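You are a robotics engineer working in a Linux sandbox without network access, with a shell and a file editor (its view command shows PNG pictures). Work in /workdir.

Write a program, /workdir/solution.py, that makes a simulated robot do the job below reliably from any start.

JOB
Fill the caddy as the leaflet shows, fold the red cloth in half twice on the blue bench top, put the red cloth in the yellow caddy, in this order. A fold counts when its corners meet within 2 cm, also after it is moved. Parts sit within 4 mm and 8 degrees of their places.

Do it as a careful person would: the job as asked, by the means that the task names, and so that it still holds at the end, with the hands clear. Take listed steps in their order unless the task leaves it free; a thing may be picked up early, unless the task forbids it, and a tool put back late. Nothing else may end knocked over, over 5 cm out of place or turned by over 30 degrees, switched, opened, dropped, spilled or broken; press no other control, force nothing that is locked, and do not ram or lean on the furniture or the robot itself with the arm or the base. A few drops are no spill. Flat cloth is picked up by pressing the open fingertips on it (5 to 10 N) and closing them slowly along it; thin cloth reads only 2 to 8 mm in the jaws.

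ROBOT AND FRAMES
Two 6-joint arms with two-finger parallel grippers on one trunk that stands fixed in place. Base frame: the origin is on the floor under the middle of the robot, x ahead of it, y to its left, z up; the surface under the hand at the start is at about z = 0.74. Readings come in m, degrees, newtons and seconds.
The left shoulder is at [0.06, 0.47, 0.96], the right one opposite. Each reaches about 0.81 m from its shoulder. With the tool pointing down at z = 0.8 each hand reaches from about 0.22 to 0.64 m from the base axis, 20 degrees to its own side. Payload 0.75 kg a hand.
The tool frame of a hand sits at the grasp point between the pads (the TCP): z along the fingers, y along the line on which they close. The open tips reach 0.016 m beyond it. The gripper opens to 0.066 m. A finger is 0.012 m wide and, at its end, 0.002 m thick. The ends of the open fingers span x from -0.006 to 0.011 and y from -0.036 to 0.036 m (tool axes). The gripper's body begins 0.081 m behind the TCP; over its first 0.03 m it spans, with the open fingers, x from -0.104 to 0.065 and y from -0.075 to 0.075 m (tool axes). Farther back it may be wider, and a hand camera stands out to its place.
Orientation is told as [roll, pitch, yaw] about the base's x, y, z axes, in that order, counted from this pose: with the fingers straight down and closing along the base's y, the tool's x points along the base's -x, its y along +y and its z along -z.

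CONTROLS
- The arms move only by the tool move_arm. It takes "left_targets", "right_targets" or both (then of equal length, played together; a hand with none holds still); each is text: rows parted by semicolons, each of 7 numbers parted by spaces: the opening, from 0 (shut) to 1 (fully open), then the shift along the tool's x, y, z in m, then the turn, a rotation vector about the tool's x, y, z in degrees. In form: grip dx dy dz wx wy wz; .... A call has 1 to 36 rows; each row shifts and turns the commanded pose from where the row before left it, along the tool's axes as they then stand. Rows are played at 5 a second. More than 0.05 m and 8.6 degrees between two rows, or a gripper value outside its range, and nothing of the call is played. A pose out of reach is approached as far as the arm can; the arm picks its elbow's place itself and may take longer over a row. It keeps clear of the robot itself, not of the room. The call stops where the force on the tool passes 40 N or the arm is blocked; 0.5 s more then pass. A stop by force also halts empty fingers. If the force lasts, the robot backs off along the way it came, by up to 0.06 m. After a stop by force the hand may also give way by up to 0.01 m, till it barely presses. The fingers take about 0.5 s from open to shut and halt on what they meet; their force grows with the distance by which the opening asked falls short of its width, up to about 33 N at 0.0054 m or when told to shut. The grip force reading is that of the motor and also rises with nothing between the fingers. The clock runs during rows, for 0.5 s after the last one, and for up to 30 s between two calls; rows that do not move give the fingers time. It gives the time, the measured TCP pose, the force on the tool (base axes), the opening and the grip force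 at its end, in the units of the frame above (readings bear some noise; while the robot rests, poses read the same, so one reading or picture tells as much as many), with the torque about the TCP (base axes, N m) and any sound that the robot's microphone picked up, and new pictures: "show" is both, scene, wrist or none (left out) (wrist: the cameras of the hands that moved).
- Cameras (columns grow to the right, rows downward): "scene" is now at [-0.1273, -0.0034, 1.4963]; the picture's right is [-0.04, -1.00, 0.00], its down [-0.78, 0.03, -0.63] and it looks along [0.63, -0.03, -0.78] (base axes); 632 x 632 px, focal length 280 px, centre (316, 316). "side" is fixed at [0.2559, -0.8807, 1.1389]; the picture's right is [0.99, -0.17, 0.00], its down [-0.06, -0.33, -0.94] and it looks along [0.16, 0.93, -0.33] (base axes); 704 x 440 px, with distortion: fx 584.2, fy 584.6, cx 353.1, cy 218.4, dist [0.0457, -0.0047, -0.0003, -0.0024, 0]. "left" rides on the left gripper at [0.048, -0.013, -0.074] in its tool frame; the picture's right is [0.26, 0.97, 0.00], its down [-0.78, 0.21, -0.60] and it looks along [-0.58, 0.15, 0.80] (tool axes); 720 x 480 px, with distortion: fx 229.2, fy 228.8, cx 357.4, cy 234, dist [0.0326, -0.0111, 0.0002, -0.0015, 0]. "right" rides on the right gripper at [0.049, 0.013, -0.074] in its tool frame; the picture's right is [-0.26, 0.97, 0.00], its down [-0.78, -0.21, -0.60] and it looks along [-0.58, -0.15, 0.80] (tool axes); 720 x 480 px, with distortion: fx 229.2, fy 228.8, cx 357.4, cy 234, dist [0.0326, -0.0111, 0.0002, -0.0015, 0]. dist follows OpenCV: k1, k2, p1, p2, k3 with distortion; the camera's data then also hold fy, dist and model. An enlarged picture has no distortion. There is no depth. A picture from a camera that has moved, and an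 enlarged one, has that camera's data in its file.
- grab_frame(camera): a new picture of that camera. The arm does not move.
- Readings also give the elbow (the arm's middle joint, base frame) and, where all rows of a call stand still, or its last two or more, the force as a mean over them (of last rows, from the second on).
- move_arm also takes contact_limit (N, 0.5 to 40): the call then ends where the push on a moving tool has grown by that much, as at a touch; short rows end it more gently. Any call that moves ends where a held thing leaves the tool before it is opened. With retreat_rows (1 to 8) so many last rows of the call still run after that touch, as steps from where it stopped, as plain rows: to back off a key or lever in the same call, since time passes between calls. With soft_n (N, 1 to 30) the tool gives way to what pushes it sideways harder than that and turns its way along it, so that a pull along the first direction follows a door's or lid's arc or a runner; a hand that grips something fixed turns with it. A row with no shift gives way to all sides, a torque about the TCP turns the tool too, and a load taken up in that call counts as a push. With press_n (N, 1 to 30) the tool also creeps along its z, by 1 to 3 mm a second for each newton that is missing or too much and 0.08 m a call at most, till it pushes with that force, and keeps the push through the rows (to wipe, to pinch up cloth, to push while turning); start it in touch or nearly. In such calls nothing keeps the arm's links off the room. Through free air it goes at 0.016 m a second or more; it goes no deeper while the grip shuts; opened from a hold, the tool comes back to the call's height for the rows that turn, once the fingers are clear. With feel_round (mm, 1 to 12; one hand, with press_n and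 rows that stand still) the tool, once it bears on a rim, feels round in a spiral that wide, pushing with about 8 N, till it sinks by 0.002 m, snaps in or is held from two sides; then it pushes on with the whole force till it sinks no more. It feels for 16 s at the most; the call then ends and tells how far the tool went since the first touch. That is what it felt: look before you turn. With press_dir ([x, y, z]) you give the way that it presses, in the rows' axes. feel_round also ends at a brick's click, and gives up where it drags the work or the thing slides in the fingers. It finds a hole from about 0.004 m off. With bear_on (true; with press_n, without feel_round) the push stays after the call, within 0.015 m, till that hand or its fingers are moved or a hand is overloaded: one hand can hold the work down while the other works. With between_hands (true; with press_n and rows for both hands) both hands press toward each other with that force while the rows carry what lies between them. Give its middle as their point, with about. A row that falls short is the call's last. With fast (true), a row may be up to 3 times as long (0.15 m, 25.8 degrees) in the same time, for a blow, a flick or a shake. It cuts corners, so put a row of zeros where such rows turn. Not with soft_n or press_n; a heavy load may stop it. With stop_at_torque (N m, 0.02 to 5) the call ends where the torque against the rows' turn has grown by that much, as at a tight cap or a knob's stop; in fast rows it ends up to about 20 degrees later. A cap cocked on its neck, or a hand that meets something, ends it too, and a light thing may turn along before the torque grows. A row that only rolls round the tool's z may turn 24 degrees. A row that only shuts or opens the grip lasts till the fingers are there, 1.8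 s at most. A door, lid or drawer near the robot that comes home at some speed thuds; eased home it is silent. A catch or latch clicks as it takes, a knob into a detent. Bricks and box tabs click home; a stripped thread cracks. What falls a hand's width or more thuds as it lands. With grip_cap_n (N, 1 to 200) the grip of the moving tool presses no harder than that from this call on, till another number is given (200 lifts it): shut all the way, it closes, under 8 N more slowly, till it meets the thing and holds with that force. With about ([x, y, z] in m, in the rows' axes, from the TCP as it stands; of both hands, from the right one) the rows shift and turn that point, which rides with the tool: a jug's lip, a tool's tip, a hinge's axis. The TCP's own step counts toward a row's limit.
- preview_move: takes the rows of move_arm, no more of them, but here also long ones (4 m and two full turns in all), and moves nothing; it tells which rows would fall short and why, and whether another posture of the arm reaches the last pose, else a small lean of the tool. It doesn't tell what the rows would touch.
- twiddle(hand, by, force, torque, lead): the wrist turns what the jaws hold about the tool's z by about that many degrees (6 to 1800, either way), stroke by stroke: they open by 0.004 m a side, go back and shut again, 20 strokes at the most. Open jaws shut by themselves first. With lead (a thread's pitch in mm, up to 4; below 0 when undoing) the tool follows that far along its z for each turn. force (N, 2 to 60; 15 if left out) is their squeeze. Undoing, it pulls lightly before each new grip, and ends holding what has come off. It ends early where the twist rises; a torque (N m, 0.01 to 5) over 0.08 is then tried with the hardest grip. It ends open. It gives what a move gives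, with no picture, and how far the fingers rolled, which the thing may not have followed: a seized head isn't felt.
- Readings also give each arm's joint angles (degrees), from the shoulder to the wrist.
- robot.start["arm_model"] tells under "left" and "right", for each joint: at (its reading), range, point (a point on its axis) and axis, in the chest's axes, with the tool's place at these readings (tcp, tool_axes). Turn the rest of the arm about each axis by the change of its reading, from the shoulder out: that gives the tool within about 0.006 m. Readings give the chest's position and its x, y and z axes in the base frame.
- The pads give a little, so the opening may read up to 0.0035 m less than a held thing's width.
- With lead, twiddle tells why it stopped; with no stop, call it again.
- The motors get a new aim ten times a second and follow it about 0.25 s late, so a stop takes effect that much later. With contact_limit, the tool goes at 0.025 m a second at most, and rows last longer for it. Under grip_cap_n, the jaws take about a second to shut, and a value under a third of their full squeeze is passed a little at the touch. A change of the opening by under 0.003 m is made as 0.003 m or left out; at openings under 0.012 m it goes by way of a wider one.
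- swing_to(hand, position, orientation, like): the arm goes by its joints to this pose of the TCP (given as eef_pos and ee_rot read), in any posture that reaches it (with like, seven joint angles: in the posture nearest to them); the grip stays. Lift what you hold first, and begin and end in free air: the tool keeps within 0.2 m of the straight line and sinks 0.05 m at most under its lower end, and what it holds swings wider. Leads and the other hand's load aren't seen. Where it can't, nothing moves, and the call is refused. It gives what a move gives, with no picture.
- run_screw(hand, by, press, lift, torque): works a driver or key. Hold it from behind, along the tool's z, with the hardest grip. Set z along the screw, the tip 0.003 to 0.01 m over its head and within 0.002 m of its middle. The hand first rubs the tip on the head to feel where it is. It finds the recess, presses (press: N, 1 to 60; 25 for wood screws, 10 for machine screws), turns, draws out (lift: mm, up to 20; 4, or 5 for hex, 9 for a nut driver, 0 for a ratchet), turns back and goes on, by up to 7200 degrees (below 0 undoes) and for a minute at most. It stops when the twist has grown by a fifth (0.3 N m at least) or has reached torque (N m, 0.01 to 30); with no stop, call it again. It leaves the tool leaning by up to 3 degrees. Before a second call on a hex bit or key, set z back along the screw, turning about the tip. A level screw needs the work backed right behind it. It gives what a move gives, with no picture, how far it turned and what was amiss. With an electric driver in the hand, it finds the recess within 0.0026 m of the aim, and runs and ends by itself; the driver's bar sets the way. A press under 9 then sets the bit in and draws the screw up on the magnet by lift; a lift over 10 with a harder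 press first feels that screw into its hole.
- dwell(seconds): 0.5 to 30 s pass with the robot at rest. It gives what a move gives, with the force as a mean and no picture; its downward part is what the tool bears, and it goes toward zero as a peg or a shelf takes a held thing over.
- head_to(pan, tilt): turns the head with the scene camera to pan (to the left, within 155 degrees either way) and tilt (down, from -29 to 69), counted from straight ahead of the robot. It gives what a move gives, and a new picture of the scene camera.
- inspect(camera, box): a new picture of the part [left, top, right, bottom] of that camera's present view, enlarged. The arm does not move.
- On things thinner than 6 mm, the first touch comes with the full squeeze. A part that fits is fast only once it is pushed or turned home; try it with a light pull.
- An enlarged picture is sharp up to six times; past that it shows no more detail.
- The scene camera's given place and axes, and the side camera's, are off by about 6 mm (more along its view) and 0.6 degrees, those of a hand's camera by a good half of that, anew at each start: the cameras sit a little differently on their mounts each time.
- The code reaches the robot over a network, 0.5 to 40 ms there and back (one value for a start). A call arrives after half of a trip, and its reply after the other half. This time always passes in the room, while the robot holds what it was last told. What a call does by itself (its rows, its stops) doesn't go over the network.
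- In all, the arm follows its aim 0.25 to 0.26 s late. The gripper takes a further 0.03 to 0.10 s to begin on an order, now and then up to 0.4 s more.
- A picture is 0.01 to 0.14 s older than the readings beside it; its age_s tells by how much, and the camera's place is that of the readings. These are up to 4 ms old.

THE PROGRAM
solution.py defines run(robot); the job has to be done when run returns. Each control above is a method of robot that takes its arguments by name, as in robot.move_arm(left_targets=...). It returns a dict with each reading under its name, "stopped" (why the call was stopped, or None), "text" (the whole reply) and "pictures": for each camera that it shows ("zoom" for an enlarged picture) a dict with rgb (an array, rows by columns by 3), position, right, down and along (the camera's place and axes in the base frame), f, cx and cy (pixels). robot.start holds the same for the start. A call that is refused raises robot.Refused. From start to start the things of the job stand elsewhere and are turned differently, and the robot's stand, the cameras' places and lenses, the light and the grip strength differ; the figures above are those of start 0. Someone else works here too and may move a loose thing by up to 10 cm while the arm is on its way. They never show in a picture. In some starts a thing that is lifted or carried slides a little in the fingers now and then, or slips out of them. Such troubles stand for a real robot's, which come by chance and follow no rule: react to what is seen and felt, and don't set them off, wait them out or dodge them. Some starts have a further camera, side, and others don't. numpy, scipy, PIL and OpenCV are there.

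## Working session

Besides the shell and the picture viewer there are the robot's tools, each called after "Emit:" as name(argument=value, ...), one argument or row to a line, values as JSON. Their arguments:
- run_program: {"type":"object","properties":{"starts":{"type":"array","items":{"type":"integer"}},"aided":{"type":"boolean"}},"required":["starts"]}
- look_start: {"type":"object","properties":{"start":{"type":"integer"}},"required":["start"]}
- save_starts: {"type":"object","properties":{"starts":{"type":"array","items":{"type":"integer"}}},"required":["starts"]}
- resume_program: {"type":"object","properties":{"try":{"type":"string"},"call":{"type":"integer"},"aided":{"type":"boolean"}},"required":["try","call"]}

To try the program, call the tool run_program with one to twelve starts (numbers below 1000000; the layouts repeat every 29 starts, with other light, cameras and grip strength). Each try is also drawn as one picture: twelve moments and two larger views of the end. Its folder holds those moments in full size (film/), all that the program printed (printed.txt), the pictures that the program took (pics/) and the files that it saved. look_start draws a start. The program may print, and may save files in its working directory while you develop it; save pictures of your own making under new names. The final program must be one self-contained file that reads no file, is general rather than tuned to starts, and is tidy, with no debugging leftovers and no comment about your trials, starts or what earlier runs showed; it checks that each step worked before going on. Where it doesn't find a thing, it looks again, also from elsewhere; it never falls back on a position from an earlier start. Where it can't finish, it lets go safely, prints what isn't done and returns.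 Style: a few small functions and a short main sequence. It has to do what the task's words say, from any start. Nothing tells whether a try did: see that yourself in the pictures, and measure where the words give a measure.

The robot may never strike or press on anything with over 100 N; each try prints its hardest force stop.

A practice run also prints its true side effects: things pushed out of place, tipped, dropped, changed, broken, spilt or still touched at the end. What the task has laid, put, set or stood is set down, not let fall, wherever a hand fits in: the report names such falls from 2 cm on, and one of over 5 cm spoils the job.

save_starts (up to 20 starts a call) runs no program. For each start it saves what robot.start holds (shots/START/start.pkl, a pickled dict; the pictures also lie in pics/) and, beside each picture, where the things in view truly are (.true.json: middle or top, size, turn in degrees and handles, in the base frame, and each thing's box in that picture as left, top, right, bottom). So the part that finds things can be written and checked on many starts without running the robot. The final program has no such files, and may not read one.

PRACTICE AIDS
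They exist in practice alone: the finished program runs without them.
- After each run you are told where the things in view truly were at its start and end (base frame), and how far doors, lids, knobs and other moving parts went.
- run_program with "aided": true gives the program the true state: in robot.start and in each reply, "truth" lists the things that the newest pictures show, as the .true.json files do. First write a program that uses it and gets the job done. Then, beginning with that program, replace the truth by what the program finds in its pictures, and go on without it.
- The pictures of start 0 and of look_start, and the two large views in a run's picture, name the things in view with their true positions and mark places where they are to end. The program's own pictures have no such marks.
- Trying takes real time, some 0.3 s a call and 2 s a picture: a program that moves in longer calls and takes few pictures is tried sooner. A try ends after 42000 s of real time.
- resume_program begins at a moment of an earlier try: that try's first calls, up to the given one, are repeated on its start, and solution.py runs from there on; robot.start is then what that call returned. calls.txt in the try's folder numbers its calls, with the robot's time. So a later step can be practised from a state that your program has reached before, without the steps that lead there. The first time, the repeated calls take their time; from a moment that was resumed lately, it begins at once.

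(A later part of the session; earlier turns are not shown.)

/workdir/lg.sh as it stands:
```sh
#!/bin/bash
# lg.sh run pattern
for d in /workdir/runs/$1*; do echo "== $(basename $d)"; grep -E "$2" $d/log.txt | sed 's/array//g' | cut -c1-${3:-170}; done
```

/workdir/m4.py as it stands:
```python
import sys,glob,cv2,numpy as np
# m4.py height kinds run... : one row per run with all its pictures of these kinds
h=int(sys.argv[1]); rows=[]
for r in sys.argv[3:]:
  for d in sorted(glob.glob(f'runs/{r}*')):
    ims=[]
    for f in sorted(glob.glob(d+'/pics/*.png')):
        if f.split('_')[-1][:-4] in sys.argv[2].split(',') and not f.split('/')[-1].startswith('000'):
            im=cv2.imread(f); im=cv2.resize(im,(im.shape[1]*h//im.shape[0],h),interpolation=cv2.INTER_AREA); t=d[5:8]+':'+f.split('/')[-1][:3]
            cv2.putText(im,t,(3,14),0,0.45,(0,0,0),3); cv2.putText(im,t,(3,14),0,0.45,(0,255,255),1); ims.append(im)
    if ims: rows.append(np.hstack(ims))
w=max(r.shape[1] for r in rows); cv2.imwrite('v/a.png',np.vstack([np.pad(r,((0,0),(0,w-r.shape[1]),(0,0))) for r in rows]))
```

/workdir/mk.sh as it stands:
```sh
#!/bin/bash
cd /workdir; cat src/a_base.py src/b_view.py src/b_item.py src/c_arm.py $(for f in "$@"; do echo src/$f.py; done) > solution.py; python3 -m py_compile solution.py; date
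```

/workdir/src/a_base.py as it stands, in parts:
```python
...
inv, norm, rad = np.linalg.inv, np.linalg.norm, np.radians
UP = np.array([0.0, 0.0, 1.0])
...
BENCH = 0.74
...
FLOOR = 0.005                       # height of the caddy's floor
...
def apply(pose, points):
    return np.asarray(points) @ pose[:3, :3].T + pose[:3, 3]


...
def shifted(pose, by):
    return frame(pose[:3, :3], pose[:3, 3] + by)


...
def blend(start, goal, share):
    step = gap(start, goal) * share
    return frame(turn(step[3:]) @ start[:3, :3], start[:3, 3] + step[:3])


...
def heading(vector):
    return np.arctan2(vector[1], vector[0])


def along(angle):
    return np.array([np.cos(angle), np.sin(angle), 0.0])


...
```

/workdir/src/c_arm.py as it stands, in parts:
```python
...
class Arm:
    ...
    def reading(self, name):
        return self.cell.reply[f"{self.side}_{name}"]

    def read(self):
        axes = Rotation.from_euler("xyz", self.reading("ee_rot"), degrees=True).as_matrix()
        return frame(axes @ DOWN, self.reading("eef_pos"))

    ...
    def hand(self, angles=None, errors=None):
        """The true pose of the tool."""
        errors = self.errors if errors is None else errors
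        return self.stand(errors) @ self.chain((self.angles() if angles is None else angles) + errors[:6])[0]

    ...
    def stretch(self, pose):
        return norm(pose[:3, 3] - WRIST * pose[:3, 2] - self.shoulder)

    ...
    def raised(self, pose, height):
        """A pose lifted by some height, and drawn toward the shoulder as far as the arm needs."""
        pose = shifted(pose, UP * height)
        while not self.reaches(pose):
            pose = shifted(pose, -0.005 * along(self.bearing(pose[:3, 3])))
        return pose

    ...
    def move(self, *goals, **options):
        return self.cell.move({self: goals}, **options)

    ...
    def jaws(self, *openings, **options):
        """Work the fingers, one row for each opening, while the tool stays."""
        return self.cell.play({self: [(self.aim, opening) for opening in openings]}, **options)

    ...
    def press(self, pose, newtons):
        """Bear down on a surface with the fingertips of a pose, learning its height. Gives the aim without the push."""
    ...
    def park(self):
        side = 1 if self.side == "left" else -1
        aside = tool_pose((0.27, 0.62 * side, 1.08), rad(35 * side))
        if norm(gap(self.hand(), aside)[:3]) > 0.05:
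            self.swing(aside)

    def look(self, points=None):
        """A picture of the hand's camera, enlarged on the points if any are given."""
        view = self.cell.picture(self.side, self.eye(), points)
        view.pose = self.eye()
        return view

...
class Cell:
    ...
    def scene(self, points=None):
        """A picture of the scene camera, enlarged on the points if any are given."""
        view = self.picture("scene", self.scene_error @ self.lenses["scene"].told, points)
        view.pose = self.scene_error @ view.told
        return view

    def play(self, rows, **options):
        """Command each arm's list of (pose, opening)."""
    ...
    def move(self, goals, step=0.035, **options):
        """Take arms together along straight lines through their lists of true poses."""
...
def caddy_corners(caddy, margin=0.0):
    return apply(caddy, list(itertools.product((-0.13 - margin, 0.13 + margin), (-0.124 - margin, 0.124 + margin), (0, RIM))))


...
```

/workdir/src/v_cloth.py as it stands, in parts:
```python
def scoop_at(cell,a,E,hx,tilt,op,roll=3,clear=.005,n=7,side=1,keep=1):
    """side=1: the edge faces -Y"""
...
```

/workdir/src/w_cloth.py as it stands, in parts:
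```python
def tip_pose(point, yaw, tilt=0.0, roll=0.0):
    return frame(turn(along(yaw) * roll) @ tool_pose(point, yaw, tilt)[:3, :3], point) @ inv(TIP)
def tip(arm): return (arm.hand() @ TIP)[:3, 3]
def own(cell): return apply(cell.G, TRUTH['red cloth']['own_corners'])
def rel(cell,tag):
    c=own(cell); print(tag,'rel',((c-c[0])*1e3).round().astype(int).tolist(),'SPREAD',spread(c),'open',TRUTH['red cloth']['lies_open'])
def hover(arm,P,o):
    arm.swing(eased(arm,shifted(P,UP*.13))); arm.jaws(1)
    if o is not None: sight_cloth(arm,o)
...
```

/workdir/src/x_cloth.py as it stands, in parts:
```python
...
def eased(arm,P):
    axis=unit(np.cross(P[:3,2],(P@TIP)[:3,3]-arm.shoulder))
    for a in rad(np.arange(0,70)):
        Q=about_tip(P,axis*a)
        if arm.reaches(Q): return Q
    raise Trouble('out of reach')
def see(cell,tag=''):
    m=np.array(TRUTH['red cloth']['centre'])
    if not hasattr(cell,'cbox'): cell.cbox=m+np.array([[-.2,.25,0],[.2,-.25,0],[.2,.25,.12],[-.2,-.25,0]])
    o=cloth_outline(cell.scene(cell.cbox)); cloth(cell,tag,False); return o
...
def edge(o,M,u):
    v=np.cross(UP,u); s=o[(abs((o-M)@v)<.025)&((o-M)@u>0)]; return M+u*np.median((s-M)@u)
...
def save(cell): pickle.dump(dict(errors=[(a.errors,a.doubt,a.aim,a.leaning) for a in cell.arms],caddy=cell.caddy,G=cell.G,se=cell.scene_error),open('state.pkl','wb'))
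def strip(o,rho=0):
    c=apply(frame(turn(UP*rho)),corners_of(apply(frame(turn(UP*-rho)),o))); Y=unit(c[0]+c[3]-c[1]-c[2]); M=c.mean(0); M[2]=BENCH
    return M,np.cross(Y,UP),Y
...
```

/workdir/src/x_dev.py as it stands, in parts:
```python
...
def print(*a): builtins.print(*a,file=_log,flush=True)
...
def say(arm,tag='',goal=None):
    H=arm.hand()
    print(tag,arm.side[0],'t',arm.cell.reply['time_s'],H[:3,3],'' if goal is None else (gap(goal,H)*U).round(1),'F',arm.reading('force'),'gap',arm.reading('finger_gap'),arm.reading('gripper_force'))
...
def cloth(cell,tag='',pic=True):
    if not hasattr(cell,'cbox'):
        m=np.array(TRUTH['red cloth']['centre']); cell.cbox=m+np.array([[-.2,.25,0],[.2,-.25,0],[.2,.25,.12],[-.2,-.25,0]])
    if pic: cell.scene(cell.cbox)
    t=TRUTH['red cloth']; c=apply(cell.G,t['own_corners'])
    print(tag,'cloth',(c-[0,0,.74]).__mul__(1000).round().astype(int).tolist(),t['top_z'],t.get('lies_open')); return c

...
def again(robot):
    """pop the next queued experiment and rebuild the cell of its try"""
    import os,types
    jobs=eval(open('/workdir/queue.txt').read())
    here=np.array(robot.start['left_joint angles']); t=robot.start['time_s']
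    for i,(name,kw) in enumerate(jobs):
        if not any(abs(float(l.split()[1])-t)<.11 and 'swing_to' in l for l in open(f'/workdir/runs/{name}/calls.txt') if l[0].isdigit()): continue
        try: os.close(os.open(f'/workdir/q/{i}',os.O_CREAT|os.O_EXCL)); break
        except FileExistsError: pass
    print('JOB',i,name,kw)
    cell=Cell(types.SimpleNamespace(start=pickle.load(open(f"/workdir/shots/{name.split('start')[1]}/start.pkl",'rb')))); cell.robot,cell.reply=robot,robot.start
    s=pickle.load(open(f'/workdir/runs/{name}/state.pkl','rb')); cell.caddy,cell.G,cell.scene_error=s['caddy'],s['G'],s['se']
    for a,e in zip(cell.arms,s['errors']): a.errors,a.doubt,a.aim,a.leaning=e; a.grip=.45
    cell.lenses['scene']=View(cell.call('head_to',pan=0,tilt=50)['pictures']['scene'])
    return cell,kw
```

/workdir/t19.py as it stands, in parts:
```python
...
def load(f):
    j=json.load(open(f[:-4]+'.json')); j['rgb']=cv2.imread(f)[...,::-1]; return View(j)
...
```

```bash
cd /workdir; cat src/b_item.py src/d_fill.py
```

```text
# ---------------------------------------------------------------- the parts

Part = collections.namedtuple("Part", "name cap body height radius shoulder cap_radius cap_foot grip label")
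BOTTLE = (0.085, 0.0177, 0.06, 0.0135, 0.07, 0.087, 0.053)
PEN = (0.125, 0.0067, 0.1, 0.0077, 0.1, 0.114, None)
PARTS = [*(Part(colour, colour, "white", *BOTTLE) for colour in ("purple", "blue", "green", "red")),
         Part("spirit", "black", "black", 0.089, 0.0124, 0.062, 0.0095, 0.072, 0.089, 0.038),
         Part("thermometer", "orange", "grey", *PEN), Part("marker", "black", "black", *PEN)]

PALETTE = [                         # how things show, in shade and in gloss
    ("bench", 130, 155, 180), ("bench", 158, 176, 200), ("white", 215, 215, 215), ("grey", 115, 120, 132),
    ("black", 55, 52, 56), ("black", 85, 84, 90), ("yellow", 200, 175, 50), ("yellow", 235, 225, 150),
    ("yellow", 160, 130, 30), ("orange", 225, 135, 50), ("orange", 230, 160, 95), ("purple", 170, 88, 208),
    ("blue", 70, 125, 215), ("blue", 105, 155, 230), ("green", 80, 187, 117), ("red", 217, 86, 85)]


def colours(view):
    """For each pixel, the name of the nearest colour of the palette; the bench sets the white balance."""
    def tone(rgb):
        return np.log(np.asarray(rgb) + 12) @ [[1.6, 0, 0.15], [-1.6, 1, 0.15], [0, -1, 0.15]]

    ahead = view.on_plane(np.indices(view.rgb.shape[:2])[::-1].transpose(1, 2, 0), BENCH)[..., 0]
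    bench = view.rgb[(view.rgb[..., 2] > 1.1 * view.rgb[..., 0] + 5) & (ahead > 0.25) & (ahead < 0.85)]
    gains = PALETTE[0][1:] / np.median(bench, 0) if len(bench) else np.ones(3)
    tones = tone(view.rgb * np.sqrt(gains * gains.mean()))
    return np.array([name for name, *_ in PALETTE])[np.argmin([norm(tones - tone(rgb), axis=2) for _, *rgb in PALETTE], 0)]


def coverage(view, mask, poses, heights, widths):
    """For each pose of a part, the share of points at these heights and sideways offsets that fall on the mask."""
    feet, axes = poses[:, None, :3, 3], poses[:, None, :3, 2]
    sides = unit(np.cross(axes, feet - view.pose[:3, 3]))
    height, width = np.array(list(itertools.product(heights, widths))).T[..., None]
    return np.nan_to_num(sample(mask.astype(np.float32), view.pixel(feet + axes * height + sides * width))).mean(1)


def likeness(view, masks, part, poses):
    """For each pose, how well the colours on and round the part's cap and body fit, from 0 to 1."""
    def share(which, heights, widths):
        return coverage(view, masks[which], poses, heights, widths)

    cap, body = np.linspace(part.cap_foot, part.height, 4), np.linspace(part.height - 0.08, part.cap_foot - 0.025, 5)
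    inside, outside = np.array([-0.7, 0, 0.7]), np.array([-1, 1])
    return (share(0, cap, inside * part.cap_radius) * (0.4 + 0.6 * share(1, body, inside * part.radius))
            * (1 - share(0, cap, outside * (part.cap_radius + 0.004)))
            * (1 - share(0, [part.height + 1.5 * part.cap_radius + 0.004], inside * part.cap_radius) / 2)
            * (1 - share(1, body, outside * (part.radius + 0.004))))


def find_part(view, part):
    """The likeliest poses of a part that stands or lies in a picture, best first."""
    tones = colours(view)
    masks, found = (tones == part.cap, tones == part.body), []
    pixels = np.argwhere(masks[0][::2, ::2])[:, ::-1] * 2
    for axes in [np.eye(3)] + [turn(UP * yaw) @ turn([0, np.pi / 2, 0]) for yaw in rad(np.arange(0, 360, 10))]:
        reach = axes[:, 2] * (part.cap_foot + part.height) / 2
        feet = view.on_plane(pixels, BENCH + 0.002 + max(reach[2], part.radius)) - reach
        feet = feet[(feet[:, 0] > 0.17) & (feet[:, 0] < 0.8)][:30000]
        if len(feet):
            poses = np.tile(frame(axes), (len(feet), 1, 1))
            poses[:, :3, 3] = feet
            scores = likeness(view, masks, part, poses) * (1 if axes[2, 2] > 0.5 else 0.5)
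            for _ in range(3):
                found.append((scores.max(), poses[scores.argmax()]))
                scores = scores * (norm(feet - feet[scores.argmax()], axis=1) > 0.03)
    return [(score, pose) for score, pose in sorted(found, key=lambda fit: -fit[0])[:4] if score > 0.15]


def part_edges(part, eye):
    """Short edges on a part's outline and under its cap, seen from a point; all in the part's frame."""
    facing, edges = heading(eye), []
    for radius, low, high in ((part.radius, 0.001, part.shoulder), (part.cap_radius, part.cap_foot, part.height - 0.001)):
        half = np.arccos(min(radius / norm(eye[:2]), 1))
        for side, z in itertools.product((-half, half), np.arange(low + 0.002, high - 0.002, 0.002)):
            edges.append([along(facing + side) * radius + UP * (z + end) for end in (0, 0.0005)])
        rims = [(low, eye[2] > 0 or low > 0.001)] + [(high, eye[2] < high)] * (low > 0.001)
        for z, near in rims:
            for angle in np.linspace(-half, half, 20) if near else np.linspace(half, 2 * np.pi - half, 28):
                edges.append([along(facing + angle + end) * radius + UP * z for end in (-0.02, 0.02)])
    return np.transpose(edges, (1, 0, 2))


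def contrast(before, after):
    """Over 1 where two colours differ clearly."""
    return norm(before - after, axis=-1) / (0.0125 * (before + after).mean(-1) + 2)


def fit_part(view, part, pose, spread):
    """A part's pose (origin at its foot) fitted to a picture, and the share of its edges that were met.

    The spread bounds the shift of its top and its lean from the given pose.
    """
    edges = part_edges(part, apply(inv(pose), view.pose[:3, 3])) - UP * part.height
    smooth, blurred = (cv2.GaussianBlur(view.rgb, (0, 0), sigma) for sigma in (1, 2.5))
    steps = np.random.default_rng(0).uniform(-1, 1, (3000, 6)) * np.r_[spread, 0]
    tops = pose @ frame(origin=UP * part.height) @ np.array([nudge(step) for step in steps])
    middle, normal = middles(view.pixel(apply_each(tops, edges[:, ::2])))
    scores = np.nansum(np.minimum(contrast(sample(blurred, middle + 2 * normal), sample(blurred, middle - 2 * normal)), 6), 1)

    def strength(pixels):
        rows = sample(smooth, pixels)
        return np.log2(1 + contrast(rows[:, :-4], rows[:, 4:]))

    fits = []
    for top in tops[np.argsort(-scores)[:6]]:
        x, _, met = fit_edges(lambda x: view.pixel(apply(top @ nudge(np.r_[x, 0]), edges)), strength,
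                              np.array(spread) / 2, (10, 6, 4, 3, 3))
        fits.append((top @ nudge(np.r_[x, 0]) @ frame(origin=-UP * part.height), met.mean()))
    return max(fits, key=lambda fit: fit[1])


def label_heading(view, part, foot):
    """The way that a standing bottle's label faces, or None if it is hidden."""
    angles = heading(view.pose[:3, 3] - foot) + rad(np.arange(-70, 71))
    ring = foot + np.array([along(angle) for angle in angles]) * part.radius
    rows = UP * np.linspace(-0.0025, 0.0025, 6)[:, None, None]
    band, plain = (sample(view.rgb.min(2), view.pixel(ring + rows + UP * z)) for z in (part.label, 0.0635))
    printed = np.nan_to_num(np.abs(band - plain.mean(0)).max(0))
    level = max(0.5 * np.percentile(printed, 92), 30)
    ways = angles[70] + rad(np.arange(-135, 136))
    scores = (np.abs(ways[:, None] - angles) <= rad(65)) @ np.clip(printed / level - 1, -0.5, 0.5)
    return ways[scores > scores.max() - 0.01].mean() if scores.max() > 6 else None
# ---------------------------------------------------------------- filling the caddy

CARRY = 0.135                       # how far a part is lifted to pass over the others


def corners_round(part, pose, margin):
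    reach = part.radius + margin
    return apply(pose, list(itertools.product((-reach, reach), (-reach, reach), (-0.01, part.height + 0.005))))


def seat(caddy, part):
    """A part's pose in its hole; its x is the way that the label faces."""
    return caddy @ frame(turn(UP * -np.pi / 2), (*HOLES[part.name][:2], FLOOR))


def grasp(part, foot, yaw, tilt):
    return tool_pose(foot + UP * part.grip, yaw, tilt)


def work_area(cell):
    y = cell.caddy[1, 3]
    return np.array(list(itertools.product((0.2, 0.7), (y - 0.36, y + 0.5), (BENCH, BENCH + 0.12))))


def overview(cell):
    """A scene picture of the work area; if the caddy has been moved, it is found anew."""
    for arm in cell.arms:
        arm.park()
    view, corners = cell.scene(work_area(cell)), caddy_corners(cell.caddy)
    eye, _, met = fit_caddy(view, cell.caddy, (0.003, 0.005))
    keep('over',view,cell.right,PARTS[0],T=dict(TRUTH),G=getattr(cell,'G',None)) #DEV
    print('over',met.sum(),np.abs(view.pixel(corners, eye) - view.pixel(corners)).max().round(1)) #DEV
    if met.sum() < 80 or np.abs(view.pixel(corners, eye) - view.pixel(corners)).max() > 3:
        survey(cell)
        view = cell.scene(work_area(cell))
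    return view


def seated(cell, part):
    """Whether a part's cap shows where it belongs."""
    goal = seat(cell.caddy, part)
    view = cell.scene(corners_round(part, goal, 0.03))
    cover = coverage(view, colours(view) == part.cap, goal[None],
                     np.linspace(part.cap_foot + 0.003, part.height, 5), np.linspace(-0.6, 0.6, 5) * part.cap_radius)
    print('seated',part.name,cover,err(cell,part,goal)) #DEV
    return cover[0] > 0.3


def lookouts(cell, view):
    """Pictures to search in, each with its camera: the scene's, then the hands' from above."""
    yield view, cell.scene
    for arm, y in ((cell.right, cell.caddy[1, 3]), (cell.left, cell.caddy[1, 3] + 0.35)):
        point = np.array([0.3, np.clip(y, arm.shoulder[1] - 0.4, arm.shoulder[1] + 0.4), 1.1])
        arm.swing(tool_pose(point, 0, rad(15)))
        yield arm.look(work_area(cell)), arm.look
        arm.park()


def locate(cell, view, part):
    """A part's pose, and whether the way that its label faces is known."""
    for view, camera in lookouts(cell, view):
        for score, pose in find_part(view, part):
            close = camera(corners_round(part, pose, 0.03))
            standing = pose[2, 2] > 0.5
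            pose, share = fit_part(close, part, pose, (0.012, 0.012, 0.003, 0.003, 0.003) if standing else
                                   (0.008, 0.008, 0.012, 0.1, 0.1))
            keep('cand',close,cell.right,part,fit=pose,G=getattr(cell,'G',None)) #DEV
            print('cand',part.name,round(score,2),round(share,2),standing,pose[:3,3]) #DEV
            if share > 0.47 and not standing:
                raise Trouble(f"the {part.name} is lying")
            if share > 0.47:
                way = label_heading(close, part, pose[:3, 3]) if part.label else 0
                hidden = heading(pose[:3, 3] - close.pose[:3, 3])
                return frame(turn(UP * (hidden if way is None else way)), pose[:3, 3]), way is not None
    raise Trouble(f"the {part.name} isn't in view")


def awkwardness(arm, part, foot, yaw, tilt):
    """How awkward it is to hold a standing part in this way; inf if the arm can't."""
    pose = grasp(part, foot, yaw, tilt)
    swerve, stretch = np.arccos(np.cos(yaw - arm.bearing(foot))), arm.stretch(shifted(pose, UP * 0.04))
    if swerve > rad(160) - 2 * tilt * (tilt > rad(20)) or stretch > STRETCH:
        return np.inf
    to_eye = unit(((pose @ arm.mount)[:3, 3] - foot)[:2])
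    ways = [(seat(arm.cell.caddy, other)[:3, 3] - foot)[:2] for other in PARTS[:PARTS.index(part)]]
    hidden = any(norm(way) < 0.055 and unit(way) @ to_eye > 0.7 for way in ways)
    return tilt + swerve * (0.05 + tilt) + 10 * max(0, stretch - 0.555) + hidden * (0.1 if part.label else 1)


def plan(arm, part, pose, goal, tilts, slack):
    """The least awkward way to take a part and set it down within `slack` of the goal's turn:
    (awkwardness, tilt, yaw to take, yaw to set down)."""
    yaws, spin = rad(np.arange(0, 360, 10)), heading(goal[:, 0]) - heading(pose[:, 0])
    amiss = np.where(np.cos(yaws[:, None] - yaws) < np.cos(slack) - 1e-6, np.inf, 0)
    ways = []
    for tilt in rad(tilts):
        taking, setting = (np.array([awkwardness(arm, part, at[:3, 3], yaw + more, tilt) for yaw in yaws])
                           for at, more in ((pose, 0), (goal, spin)))
        costs = taking[:, None] + setting + amiss
        i, j = np.unravel_index(costs.argmin(), costs.shape)
        ways.append((costs[i, j], tilt, yaws[i], yaws[j] + spin))
    return min(ways)


def free_spots(cell, view):
    """Points of the bench and of the caddy's bay with nothing near them."""
    tones = colours(view)
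    bench = np.array(list(itertools.product(np.arange(0.28, 0.56, 0.02), np.arange(-0.7, 0.3, 0.02), [BENCH])))
    bay = apply(cell.caddy, list(itertools.product((-0.09, -0.06, -0.03), (-0.08, -0.04, 0, 0.04, 0.08), [FLOOR])))
    round_them = [along(angle) * reach for angle in rad(np.arange(0, 360, 20)) for reach in (0.01, 0.022, 0.034)]
    return np.concatenate([spots[sample(np.float32(tones == colour), view.pixel(spots[:, None] + round_them)).min(1) > 0.5]
                           for spots, colour in ((bench, "bench"), (bay, "yellow"))])


def choose_move(cell, spots, part, pose, known):
    """Arm, goal and way: into the hole if that can be done, else to a better place on the bench."""
    goal, foot = seat(cell.caddy, part), pose[:3, 3]
    for arm in (cell.right, cell.left) * known:
        way = plan(arm, part, pose, goal, range(0, 31, 5), 0 if part.label else np.pi)
        if way[0] < np.inf and (arm is cell.right or arm.stretch(grasp(part, goal[:3, 3], way[3], way[1])) < 0.56):
            return arm, goal, way
    top = UP * (part.grip + 0.04)
    arm = min(cell.arms, key=lambda arm: arm.least_tilt(foot + top) + (arm is cell.left) * 0.1)
    leans = np.array([(max(arm.least_tilt(at + top) for at in (foot, spot)), cell.right.least_tilt(spot + top)) for spot in spots])
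    costs = leans.sum(1) + np.abs(norm(spots - cell.right.shoulder, axis=1) - 0.47) + 0.2 * norm(spots - foot, axis=1)
    for i in np.argsort(costs)[:np.isfinite(costs).sum()]:
        goal = frame(turn(UP * heading(cell.lenses["scene"].told[:3, 3] - spots[i])), spots[i])
        way = plan(arm, part, pose, goal, np.degrees(leans[i, 0]) + np.arange(0, 7, 2), np.pi if known else 1)
        if way[0] < np.inf:
            return arm, goal, way
    raise Trouble(f"no arm can move the {part.name}")


def take(arm, part, pose, yaw, tilt):
    """Grip a standing part by its cap and lift it."""
    hover = grasp(part, pose[:3, 3], yaw, tilt) @ frame(origin=(0, 0, -0.055))
    arm.swing(arm.raised(hover, 0.06))
    arm.grip = 2 * part.cap_radius / 0.066 + 0.33
    arm.move(hover)
    view = arm.look(corners_round(part, pose, 0.025))
    seen, share = fit_part(view, part, pose, (0.015, 0.015, 0.009, 0.02, 0.02))
    keep('take',view,arm,part,fit=seen,guess=pose) #DEV
    print('take',part.name,arm.side,round(share,2),(gap(pose,seen)*U).round(1)) #DEV
    if share < 0.45:
        raise Trouble(f"the {part.name} is no longer there")
    goal = grasp(part, seen[:3, 3] + (seen[:3, 2] - UP) * part.grip, yaw, tilt)
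    arm.move(goal @ frame(origin=(0, 0, -0.012)), step=0.02)
    arm.settle(goal, 0.0025, 3)
    arm.jaws(0, 0, grip_cap_n=25)
    say(arm,'shut',goal) #DEV
    if not 2 * part.cap_radius - 0.005 < arm.reading("finger_gap") < 2 * part.radius + 0.004:
        raise Trouble(f"the fingers missed the {part.name}")
    hand = arm.hand()
    arm.held = inv(hand) @ frame(pose[:3, :3], seen[:3, 3])
    arm.move(shifted(hand, UP * 0.034), arm.raised(hand, CARRY), step=0.015)


def sight_held(arm, part, sightings, points=()):
    """Measure how the part lies in the fingers, in a picture that also holds the points.
    Reflections and edges behind it can mislead, so the sighting nearest to the others counts."""
    hand = arm.hand()
    view = arm.look([*corners_round(part, hand @ arm.held, 0.02), *points])
    pose, share = fit_part(view, part, hand @ arm.held, (0.004, 0.004, 0.004, 0.03, 0.03))
    slid, more = fit_part(view, part, hand @ arm.held, (0.008, 0.008, 0.015, 0.25, 0.25))
    print('held',round(share,2),round(more,2),(twist(inv(hand@arm.held)@pose)*U).round(1),(twist(inv(hand@arm.held)@slid)*U).round(1),'foot',(apply(inv(hand),pose[:3,3])*1e3).round(1)) #DEV
    keep('held',view,arm,part,fit=pose,guess=hand@arm.held) #DEV
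    if max(share, more) < 0.45:
        raise Trouble(f"the {part.name} isn't seen in the fingers")
    if more > share + 0.12:
        sightings.clear()
        pose = slid
    sightings.insert(0, inv(hand) @ pose)
    arm.held = min(sightings, key=lambda held: sum(norm((held - other)[:3, 3]) for other in sightings))
    return view


def sight_hole(arm, part, sightings):
    """Look at the held part over the caddy. Gives its seat, as the arm would go to it."""
    caddy = arm.cell.caddy
    view = sight_held(arm, part, sightings, corners_round(part, seat(caddy, part), 0.04)[::2] + UP * RIM)
    eye, _, met = fit_caddy(view, caddy)
    print('hole',met.sum(),(gap(view.pose,eye)*U).round(1)) #DEV
    if met.sum() < 40:
        raise Trouble(f"the hole for the {part.name} isn't in sight")
    return seat(view.pose @ inv(eye) @ caddy, part)


def upright(arm, goal, yaw):
    """The tool's pose, at about that yaw, that stands the held part on the goal."""
    pose = goal @ inv(arm.held)
    return goal @ frame(turn(UP * (yaw + np.pi / 2 - heading(pose[:, 1])))) @ inv(arm.held)


def lower(arm, goal, mouth):
    """Lower the held part's foot to the goal, or till it meets something; it is brought dead on line
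    at the height of the hole's mouth. Gives the height that is left."""
    lagging, foot = 0, (arm.hand() @ arm.held)[:3, 3]
    for _ in range(40):
        miss, height = goal[:3, 3] - foot, foot[2] - goal[2, 3]
        if height < 0.001 or lagging > 0.0045:
            break
        inside = height < mouth - 0.005
        off_line = 0 < height - mouth < 0.005 and norm(miss[:2]) > 0.0006 and lagging < 0.002
        drop = min(height, 0.005) if inside else 0 if off_line else 0.002
        due = foot + arm.creep(arm.held[:3, 3], np.r_[miss[:2] * (0 if inside else 0.8), -drop])
        foot = (arm.hand() @ arm.held)[:3, 3]
        lagging = max(0, 0.9 * lagging + foot[2] - due[2])
        print('  low',((foot-goal[:3,3])*1e3).round(1),drop,round(lagging*1e3,1),arm.reading('force')) #DEV
    return foot[2] - goal[2, 3]


def let_go(arm):
    """Open a little and withdraw."""
    arm.jaws(*(np.linspace(0.003, 0.011, 3) + min(arm.reading("finger_gap"), 0.055)) / 0.066)
    arm.held, hand = None, arm.hand()
    arm.move(arm.raised(hand, 0.035), arm.raised(hand, 0.09), step=0.015)


def insert(arm, part, yaw):
    """Put the held part into its hole."""
    goal, mouth = seat(arm.cell.caddy, part), RIM - FLOOR
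    arm.carry(arm.raised(upright(arm, goal, yaw), CARRY))
    for attempt in range(4):
        sightings = [arm.held]
        for height in (0.055, 0.035 - 0.004 * attempt, 0.012):
            arm.move(arm.raised(upright(arm, goal, yaw), mouth + height), step=0.015)
            goal = sight_hole(arm, part, sightings)
        left = lower(arm, goal, mouth)
        print('left',part.name,round(left*1e3,1)) #DEV
        if left < 0.012:
            return let_go(arm)
        arm.move(arm.raised(arm.hand(), 0.03), step=0.01)
    raise Trouble(f"the {part.name} doesn't go into its hole")


def stand(arm, part, goal, yaw):
    """Stand the held part on the bench."""
    arm.carry(arm.raised(upright(arm, goal, yaw), CARRY))
    sightings = [arm.held]
    for height in (0.05, 0.025):
        arm.move(arm.raised(upright(arm, goal, yaw), height), step=0.015)
        with contextlib.suppress(Trouble):
            sight_held(arm, part, sightings)
    arm.move(shifted(upright(arm, goal, yaw), UP * 0.014), step=0.015)
    lower(arm, shifted(goal, UP * -0.02), -1)
    let_go(arm)


def recover(arm, part, spots):
    """After a mishap: stand what the hand still holds on a free spot, and withdraw."""
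    hand = arm.hand()
    if arm.held is None or arm.reading("finger_gap") < 0.008:
        return let_go(arm)
    arm.move(arm.raised(hand, 0.034), arm.raised(hand, 0.08), step=0.015)
    for spot in sorted(spots, key=lambda spot: norm(spot - hand[:3, 3])):
        if arm.reaches(shifted(upright(arm, frame(origin=spot), arm.bearing(spot)), UP * 0.04)):
            return stand(arm, part, frame(origin=spot), arm.bearing(spot))
    raise Trouble(f"there is no place to put the {part.name} down")


def stow(cell, part):
    """Bring a part into its hole, by way of the bench where it has to be turned or handed over."""
    view = overview(cell)
    for _ in range(7):
        spots, (pose, known) = free_spots(cell, view), locate(cell, view, part)
        print('loc',part.name,pose[:3,3],known,err(cell,part,pose)) #DEV
        arm, goal, (_, tilt, yaw, end_yaw) = choose_move(cell, spots, part, pose, known)
        print('plan',arm.side,goal[:3,3],np.degrees([tilt,yaw,end_yaw]).round()) #DEV
        direct = np.allclose(goal, seat(cell.caddy, part))
        try:
            take(arm, part, pose, yaw, tilt)
            insert(arm, part, end_yaw) if direct else stand(arm, part, goal, end_yaw)
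        except Trouble as trouble:
            print(f"{trouble}; trying again")
            recover(arm, part, spots)
        view = overview(cell)
        if direct and seated(cell, part):
            return
    raise Trouble(f"the {part.name} isn't in its hole")


def fill(cell):
    for part in PARTS:
        stow(cell, part)
```

```bash
cd /workdir; ./lg.sh 042 '.' 200 | head -60; python3 m4.py 330 zoom 042; cat queue.txt
```

```text
== 042_start23
JOB 1 040_start23 {'al': 45, 'h': 0.08}
 cloth [[313, 421, 3], [309, 39, 4], [317, 31, 1], [317, 403, 1]] 0.758 0.53
tiltL 0.0
sight left 113 151 [ 1.1  0.9 -1.2 -0.   0.1  0. ]
press l t 88.1 [0.338 0.048 0.757] [-0.7  1.2 -0.4  0.3  0.   0.3] F [-1.5, 3.0, 17.6] gap 0.0427 0.1
half [(0.0116, 0.0)]
NIP l 0 0.0026 23.0 [-3.2 -3.9  0.1 -0.2  0.   0.1]
g [0.02 0.03 0.  ]
a cloth [[308, 408, 3], [418, 162, 94], [414, 158, 98], [316, 397, 1]] 0.838 0.42
corner-tip [[16.0, 26.0, 11.0], [12.0, 23.0, 15.0]] 0.0024
b cloth [[308, 408, 3], [428, 344, 84], [429, 337, 90], [316, 397, 1]] 0.83 0.34
c cloth [[308, 408, 3], [361, 394, 73], [366, 389, 79], [316, 397, 1]] 0.819 0.28
laid l t 108.5 [0.333 0.383 0.765] [-0.7 -0.7 -0.4 -0.1 -0.1 -0.2] F [-6.1, -0.3, 3.4] gap 0.0024 23.3
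laid cloth [[302, 403, 3], [303, 388, 22], [310, 384, 28], [310, 393, 1]] 0.768 0.27
open cloth [[303, 405, 7], [301, 395, 8], [305, 392, 12], [310, 395, 1]] 0.761 0.27
2done cloth [[302, 433, 3], [298, 423, 3], [303, 419, 6], [310, 422, 1]] 0.761 0.28
2 rel [[0, 0, 0], [-4, -10, 0], [1, -14, 3], [8, -11, -2]] SPREAD 14 open 0.28
[('040_start23',dict()),('040_start23',dict(al=45,h=.08))]
```

View /workdir/v/a.png

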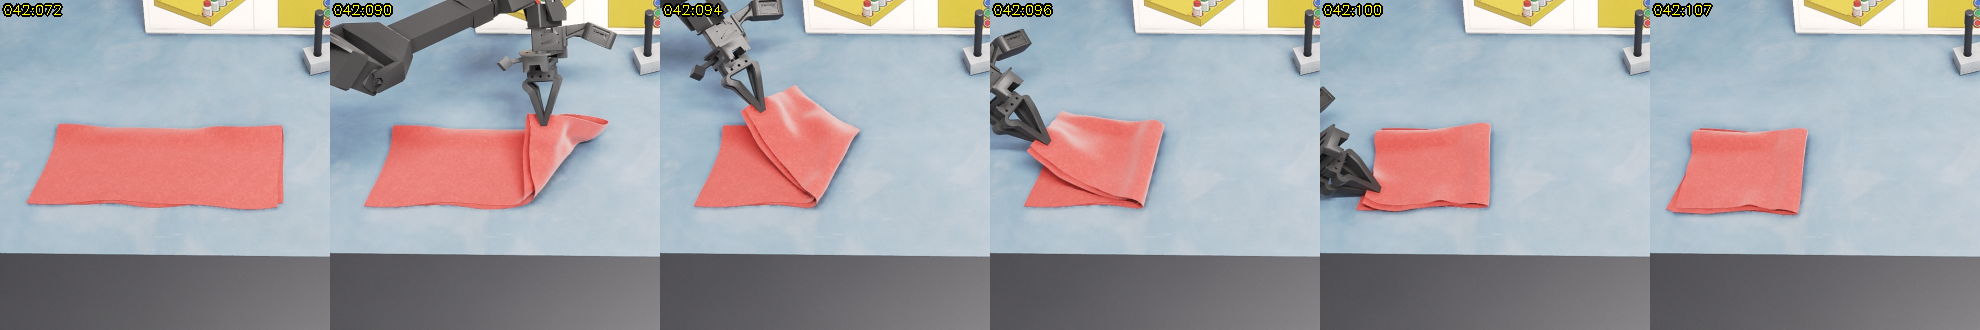

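```bash
cd /workdir; tail -4 runs/042_start23/calls.txt | cut -c1-200; head -3 runs/042_start23/calls.txt | cut -c1-200; ls runs/042_start23 runs/040_start23; python3 - <<'E'
import json,glob
for k in (23,):
    for f in glob.glob(f'shots/{k}/pics/*scene.true.json'):
        for t in (lambda j: j if isinstance(j,list) else j.get('things',j))(json.load(open(f))): print({a:b for a,b in t.items() if a not in('box',)})
E
```

```text
86 110.3 s grab_frame
87 112.7 s move_arm
88 114.3 s swing_to
89 114.3 s inspect
1 2.7 s swing_to
2 4.5 s swing_to
3 5.5 s head_to
runs/040_start23:
calls.txt
film
film.png
log.txt
pics
printed.txt
solution.py
state.pkl

runs/042_start23:
calls.txt
film
film.png
log.txt
pics
printed.txt
solution.py
{'name': 'red capped bottle', 'centre': [0.268, -0.536, 0.782], 'size': [0.035, 0.035, 0.085], 'yaw': 158.0, 'tilt': 0, 'foot_top_z': [0.74, 0.825]}
{'name': 'green capped bottle', 'centre': [0.476, -0.12, 0.782], 'size': [0.035, 0.035, 0.085], 'yaw': 154.0, 'tilt': 0, 'foot_top_z': [0.74, 0.825]}
{'name': 'blue capped bottle', 'centre': [0.276, -0.342, 0.782], 'size': [0.035, 0.035, 0.085], 'yaw': -62.0, 'tilt': 0, 'foot_top_z': [0.74, 0.825]}
{'name': 'purple capped bottle', 'centre': [0.237, -0.421, 0.782], 'size': [0.035, 0.035, 0.085], 'yaw': -87.0, 'tilt': 0, 'foot_top_z': [0.74, 0.825]}
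{'name': 'small spirit bottle', 'centre': [0.385, -0.136, 0.785], 'size': [0.025, 0.025, 0.089], 'yaw': 146.0, 'tilt': 0, 'foot_top_z': [0.74, 0.829]}
{'name': 'thermometer case', 'centre': [0.615, -0.082, 0.807], 'size': [0.016, 0.016, 0.125], 'yaw': -71.0, 'tilt': 0, 'foot_top_z': [0.745, 0.87]}
{'name': 'black labelling marker', 'centre': [0.599, -0.037, 0.807], 'size': [0.016, 0.016, 0.125], 'yaw': -71.0, 'tilt': 0, 'foot_top_z': [0.745, 0.87]}
{'name': 'red cloth', 'centre': [0.385, 0.134, 0.741], 'corners': [[0.534, -0.055, 0.741], [0.526, 0.327, 0.741], [0.227, 0.329, 0.741], [0.236, -0.053, 0.742]], 'top_z': 0.743, 'own_corners': [[0.227, 0.329, 0.741], [0.236, -0.053, 0.742], [0.534, -0.055, 0.741], [0.526, 0.327, 0.741]], 'lies_open': 1.0}
{'name': 'blue bench top', 'top': [0.56, 0.005, 0.74], 'size': [1.23, 0.7], 'yaw': -90.0}
{'name': 'yellow caddy', 'top': [0.453, -0.36, 0.745], 'size': [0.196, 0.24], 'yaw': 12.0}
{'name': 'pen stand', 'centre': [0.607, -0.06, 0.755], 'size': [0.09, 0.044, 0.03], 'yaw': -71.0, 'tilt': 0, 'foot_top_z': [0.74, 0.77]}
{'name': 'yellow caddy', 'centre': [0.48, -0.354, 0.757], 'size': [0.26, 0.248, 0.034], 'yaw': 12.0, 'tilt': 0, 'foot_top_z': [0.74, 0.774]}
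{'name': 'leaflet', 'centre': [0.773, 0.085, 0.873], 'size': [0.42, 0.193, 0.265], 'yaw': -90.0, 'tilt': 0, 'foot_top_z': [0.74, 1.005]}
```

```bash
cd /workdir; python3 - <<'E'
s=open('src/x_dev.py').read()
s=s.replace("""open(f'/workdir/runs/{name}/state.pkl','rb')""","""open(f"/workdir/runs/{kw.pop('state',name)}/state.pkl",'rb')""")
open('src/x_dev.py','w').write(s)
E
cat > src/u_cloth.py <<'E'
def slide(cell,o,goal=(.35,.05),n=4,inset=.03,op=1,spin=0):
    L,R=cell.arms; M,X,Y=strip(o); hx=heading(X); E=edge(o,M,-Y); E[2]=BENCH
    P=tip_pose(E+Y*inset+UP*.005,hx-np.pi/2); hover(L,P,o); L.jaws(op)
    light=L.press(P,n); say(L,'press',P); cloth(cell,'pressed')
    Q=tip_pose(np.r_[goal,BENCH]+along(np.pi/2+rad(spin))*inset+UP*.005,rad(spin)-np.pi/2)
    L.move(blend(P,Q,.5),step=.015); say(L,'half',blend(P,Q,.5)); cloth(cell,'half')
    L.move(Q,step=.015); say(L,'end',Q); cloth(cell,'end')
    cell.play({L:[(shifted(L.aim,UP*.02),op),(shifted(L.aim,UP*.04),op)]}); L.move(L.raised(Q,.12)); L.park()
    o=see(cell,'slid'); rel(cell,'slid'); return o
def pick(cell,o,op=.7,keep=1,clear=.005,roll=3,n=7,where=0,top=.215):
    L,R=cell.arms; M,X,Y=strip(o); hx=heading(X); E=edge(o,M+X*where,-Y); E[2]=BENCH; far=edge(o,M,Y)
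    t=next(t for t in rad(np.arange(0,45,1)) if R.stretch(tip_pose(E+Y*.03,hx,t,rad(roll)))<.58); print('tiltR',np.degrees(t))
    hover(R,tip_pose(E+Y*.02,hx,t),o); P=scoop_at(cell,R,E,hx,t,op,roll,clear,n,keep=keep); R.look(); a=tip(R); a[2]=BENCH
    R.move(eased(R,tip_pose(a+UP*.03,hx,t)),step=.02); cloth(cell,'lift'); R.look()
    R.move(eased(R,tip_pose(a+UP*.09,hx,t)),step=.02); cloth(cell,'lift2')
    R.move(eased(R,tip_pose(a+UP*.16,hx,t)),eased(R,tip_pose(a+UP*top-Y*.02,hx,t)),step=.02); cloth(cell,'hang'); rel(cell,'hang'); R.look(); print(tip(R),R.reading('finger_gap'))
    return hx
def lay(cell,hx,length=.17,end=.085,lean=25,out=.02):
    L,R=cell.arms; C=cell.caddy; cell.cbox=caddy_corners(C,.08)+UP*.04
    way=min((C[:3,1],-C[:3,1]),key=lambda w:w@along(hx+np.pi/2)); mid=apply(C,[-.028,0,FLOOR]); yaw=heading(way)+np.pi/2
    def at(s,z,lean=0): return eased(R,tip_pose(mid+way*s+UP*z,yaw,0,rad(lean)))
    R.move(eased(R,shifted(R.hand(),UP*.1)),at(-.12-out,length+.14),at(-.12-out,length+.02),step=.03); cloth(cell,'over')
    R.move(at(-.12-out,length-.005),at(-.08,length-.012),at(-.03,length*.75,lean*.4),step=.015); cloth(cell,'drag')
    R.move(at(.02,length*.45,lean*.8),at(.06,length*.2,lean),at(end,.016,lean),step=.015); cloth(cell,'laid'); rel(cell,'laid')
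    R.jaws(.2,.35,.35); R.move(at(end+.012,.04,lean),at(end,.16,0),step=.02); R.park(); cloth(cell,'in'); rel(cell,'in')
    print('in caddy',(apply(inv(C),own(cell))*1e3).round().tolist())
E
cat > src/r2.py <<'E'
@guarded
def run(robot):
    cell,kw=again(robot); cell.cbox=np.array([[.22,.44,.74],[.55,-.08,.74],[.5,.44,.8],[.22,-.08,.74]])
    o=see(cell)
    if 'slide' in kw: o=slide(cell,o,**kw['slide']); save(cell)
    if 'pick' in kw:
        cell.cbox=np.array([[.22,.28,.74],[.5,-.06,.74],[.45,.25,.95],[.22,-.06,.95]])
        hx=pick(cell,o,**kw['pick']); lay(cell,hx,**kw.get('lay',{}))
E
rm -f q/*; echo "[('042_start23',dict(state='040_start23',slide={},pick={}))]" > queue.txt; ./mk.sh x_dev x_cloth w_cloth v_cloth u_cloth r2
```

```text
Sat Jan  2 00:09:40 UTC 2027
```

Emit:
resume_program(
  try="042_start23",
  call=88,
  aided=true,
)

```text
start 23: the program ran to its end; ended at 167 s after 48 calls; force stops 0; side effects: none; picture: runs/043_start23/film.png
truly, at the start (base frame, m): red capped bottle middle [0.268, -0.536, 0.782], turned 158.0 degrees; green capped bottle middle [0.476, -0.12, 0.782], turned 154.0 degrees; blue capped bottle middle [0.276, -0.342, 0.782], turned -62.0 degrees; purple capped bottle middle [0.237, -0.421, 0.782], turned -87.0 degrees; small spirit bottle middle [0.385, -0.136, 0.785], turned 146.0 degrees; thermometer case middle [0.615, -0.082, 0.807], turned -71.0 degrees; black labelling marker middle [0.599, -0.037, 0.807], turned -71.0 degrees; red cloth middle [0.385, 0.134, 0.741], its own corners [[0.227, 0.329, 0.741], [0.236, -0.053, 0.742], [0.534, -0.055, 0.741], [0.526, 0.327, 0.741]], 100% lying open; blue bench top top [0.56, 0.005, 0.74], turned -90.0 degrees; yellow caddy top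 [0.453, -0.36, 0.745], turned 12.0 degrees; pen stand middle [0.607, -0.06, 0.755], turned -71.0 degrees; yellow caddy middle [0.48, -0.354, 0.757], turned 12.0 degrees; leaflet middle [0.773, 0.085, 0.873], turned -90.0 degrees
truly, at the end (base frame, m): red capped bottle middle [0.268, -0.536, 0.782], turned 158.0 degrees; green capped bottle middle [0.476, -0.12, 0.782], turned 154.0 degrees; blue capped bottle middle [0.276, -0.342, 0.782], turned -62.0 degrees; purple capped bottle middle [0.237, -0.421, 0.782], turned -87.0 degrees; small spirit bottle middle [0.385, -0.136, 0.785], turned 146.0 degrees; thermometer case middle [0.615, -0.082, 0.807], turned -71.0 degrees; black labelling marker middle [0.599, -0.037, 0.807], turned -71.0 degrees; red cloth middle [0.447, -0.337, 0.763], its own corners [[0.404, -0.317, 0.746], [0.47, -0.212, 0.741], [0.373, -0.316, 0.749], [0.38, -0.293, 0.767]], 27% lying open; blue bench top top [0.56, 0.005, 0.74], turned -90.0 degrees; yellow caddy top [0.453, -0.36, 0.745], turned 12.0 degrees
```

```bash
cd /workdir; ./lg.sh 043 '.' 200 | head -60; cat > m5.py <<'E'
import sys,glob,cv2,numpy as np
# m5.py height cols kinds run... : all pictures of these kinds, wrapped
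h=int(sys.argv[1]); n=int(sys.argv[2]); ims=[]
for r in sys.argv[4:]:
  for d in sorted(glob.glob(f'runs/{r}*')):
    row=[]
    for f in sorted(glob.glob(d+'/pics/*.png')):
        if f.split('_')[-1][:-4] in sys.argv[3].split(',') and not f.split('/')[-1].startswith('000'):
            im=cv2.imread(f); w=im.shape[1]; 
            if w>im.shape[0]: im=im[:,(w-im.shape[0])//2:(w+im.shape[0])//2]
            im=cv2.resize(im,(h,h),interpolation=cv2.INTER_AREA); t=d[5:8]+':'+f.split('/')[-1][:3]
            cv2.putText(im,t,(3,14),0,0.45,(0,0,0),3); cv2.putText(im,t,(3,14),0,0.45,(0,255,255),1); row.append(im)
    ims+=row+[np.zeros((h,h,3),np.uint8)]*(-len(row)%n)
cv2.imwrite('v/a.png',np.vstack([np.hstack(ims[i:i+n]) for i in range(0,len(ims),n)]))
E
python3 m5.py 280 7 zoom,right 043
```

```text
== 043_start23
JOB 0 042_start23 {'state': '040_start23', 'slide': {}, 'pick': {}}
 cloth [[302, 433, 3], [298, 423, 3], [303, 419, 6], [310, 422, 1]] 0.761 0.28
sight left 24 86 [ 1.   1.6  0.3  0.3 -0.   0. ]
press l t 123.7 [0.377 0.267 0.76 ] [-0.5 -1.1 -0.8 -0.4 -0.3  0.3] F [-2.3, 1.1, 12.7] gap 0.0655 0.0
pressed cloth [[302, 433, 3], [298, 423, 3], [303, 419, 6], [310, 422, 1]] 0.762 0.28
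half l t 125.7 [0.366 0.176 0.76 ] [ 2.8  3.3 -0.5  0.7  0.1  0.3] F [-5.2, 9.9, 11.2] gap 0.0655 0.1
half cloth [[291, 342, 3], [287, 332, 3], [292, 328, 6], [299, 331, 1]] 0.762 0.27
end l t 127.8 [0.348 0.076 0.761] [-2.5 -1.2 -0.   0.2  0.1  0.2] F [-6.8, 12.7, 8.7] gap 0.0655 0.3
end cloth [[273, 242, 3], [269, 232, 3], [275, 228, 6], [281, 231, 1]] 0.762 0.28
slid cloth [[272, 246, 3], [268, 236, 3], [274, 232, 6], [280, 234, 1]] 0.762 0.27
slid rel [[0, 0, 0], [-4, -10, 0], [2, -14, 3], [8, -12, -2]] SPREAD 15 open 0.27
tiltR 20.0
sight right 26 92 [ 2.   0.3 -0.1 -0.1 -0.2 -0.3]
press r t 142.5 [0.339 0.066 0.759] [-1.   1.4 -0.7  0.3  0.5 -0.9] F [-2.6, -11.0, 12.4] gap 0.0466 0.0
half [(0.0139, 9.2)]
NIP r 0 0.01 21.7 [ 1.7  1.4  3.8  0.5 -0.4 -0.5]
lift cloth [[273, 255, 3], [269, 246, 4], [268, 231, 6], [280, 244, 1]] 0.785 0.25
lift2 cloth [[279, 223, 3], [275, 213, 3], [273, 196, 6], [287, 211, 1]] 0.853 0.19
hang cloth [[402, 109, 1], [393, 118, 3], [293, 86, 59], [318, 70, 28]] 0.974 0.1
hang rel [[0, 0, 0], [-9, 9, 2], [-109, -24, 58], [-84, -40, 27]] SPREAD 126 open 0.1
[0.347 0.069 0.954] 0.0099
over cloth [[414, -304, 14], [457, -175, 1], [378, -191, 54], [386, -224, 24]] 0.966 0.15
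drag cloth [[414, -305, 6], [455, -176, 1], [376, -233, 24], [385, -260, 23]] 0.903 0.2
laid cloth [[414, -305, 6], [480, -198, 1], [383, -303, 9], [390, -281, 28]] 0.801 0.26
laid rel [[0, 0, 0], [66, 107, -5], [-31, 2, 3], [-24, 24, 22]] SPREAD 143 open 0.26
in cloth [[414, -305, 6], [480, -200, 1], [383, -304, 9], [390, -281, 27]] 0.8 0.27
in rel [[0, 0, 0], [66, 105, -5], [-31, 1, 3], [-24, 24, 21]] SPREAD 142 open 0.27
in caddy [[-67.0, 52.0, 6.0], [20.0, 141.0, 1.0], [-97.0, 59.0, 9.0], [-85.0, 80.0, 27.0]]
```

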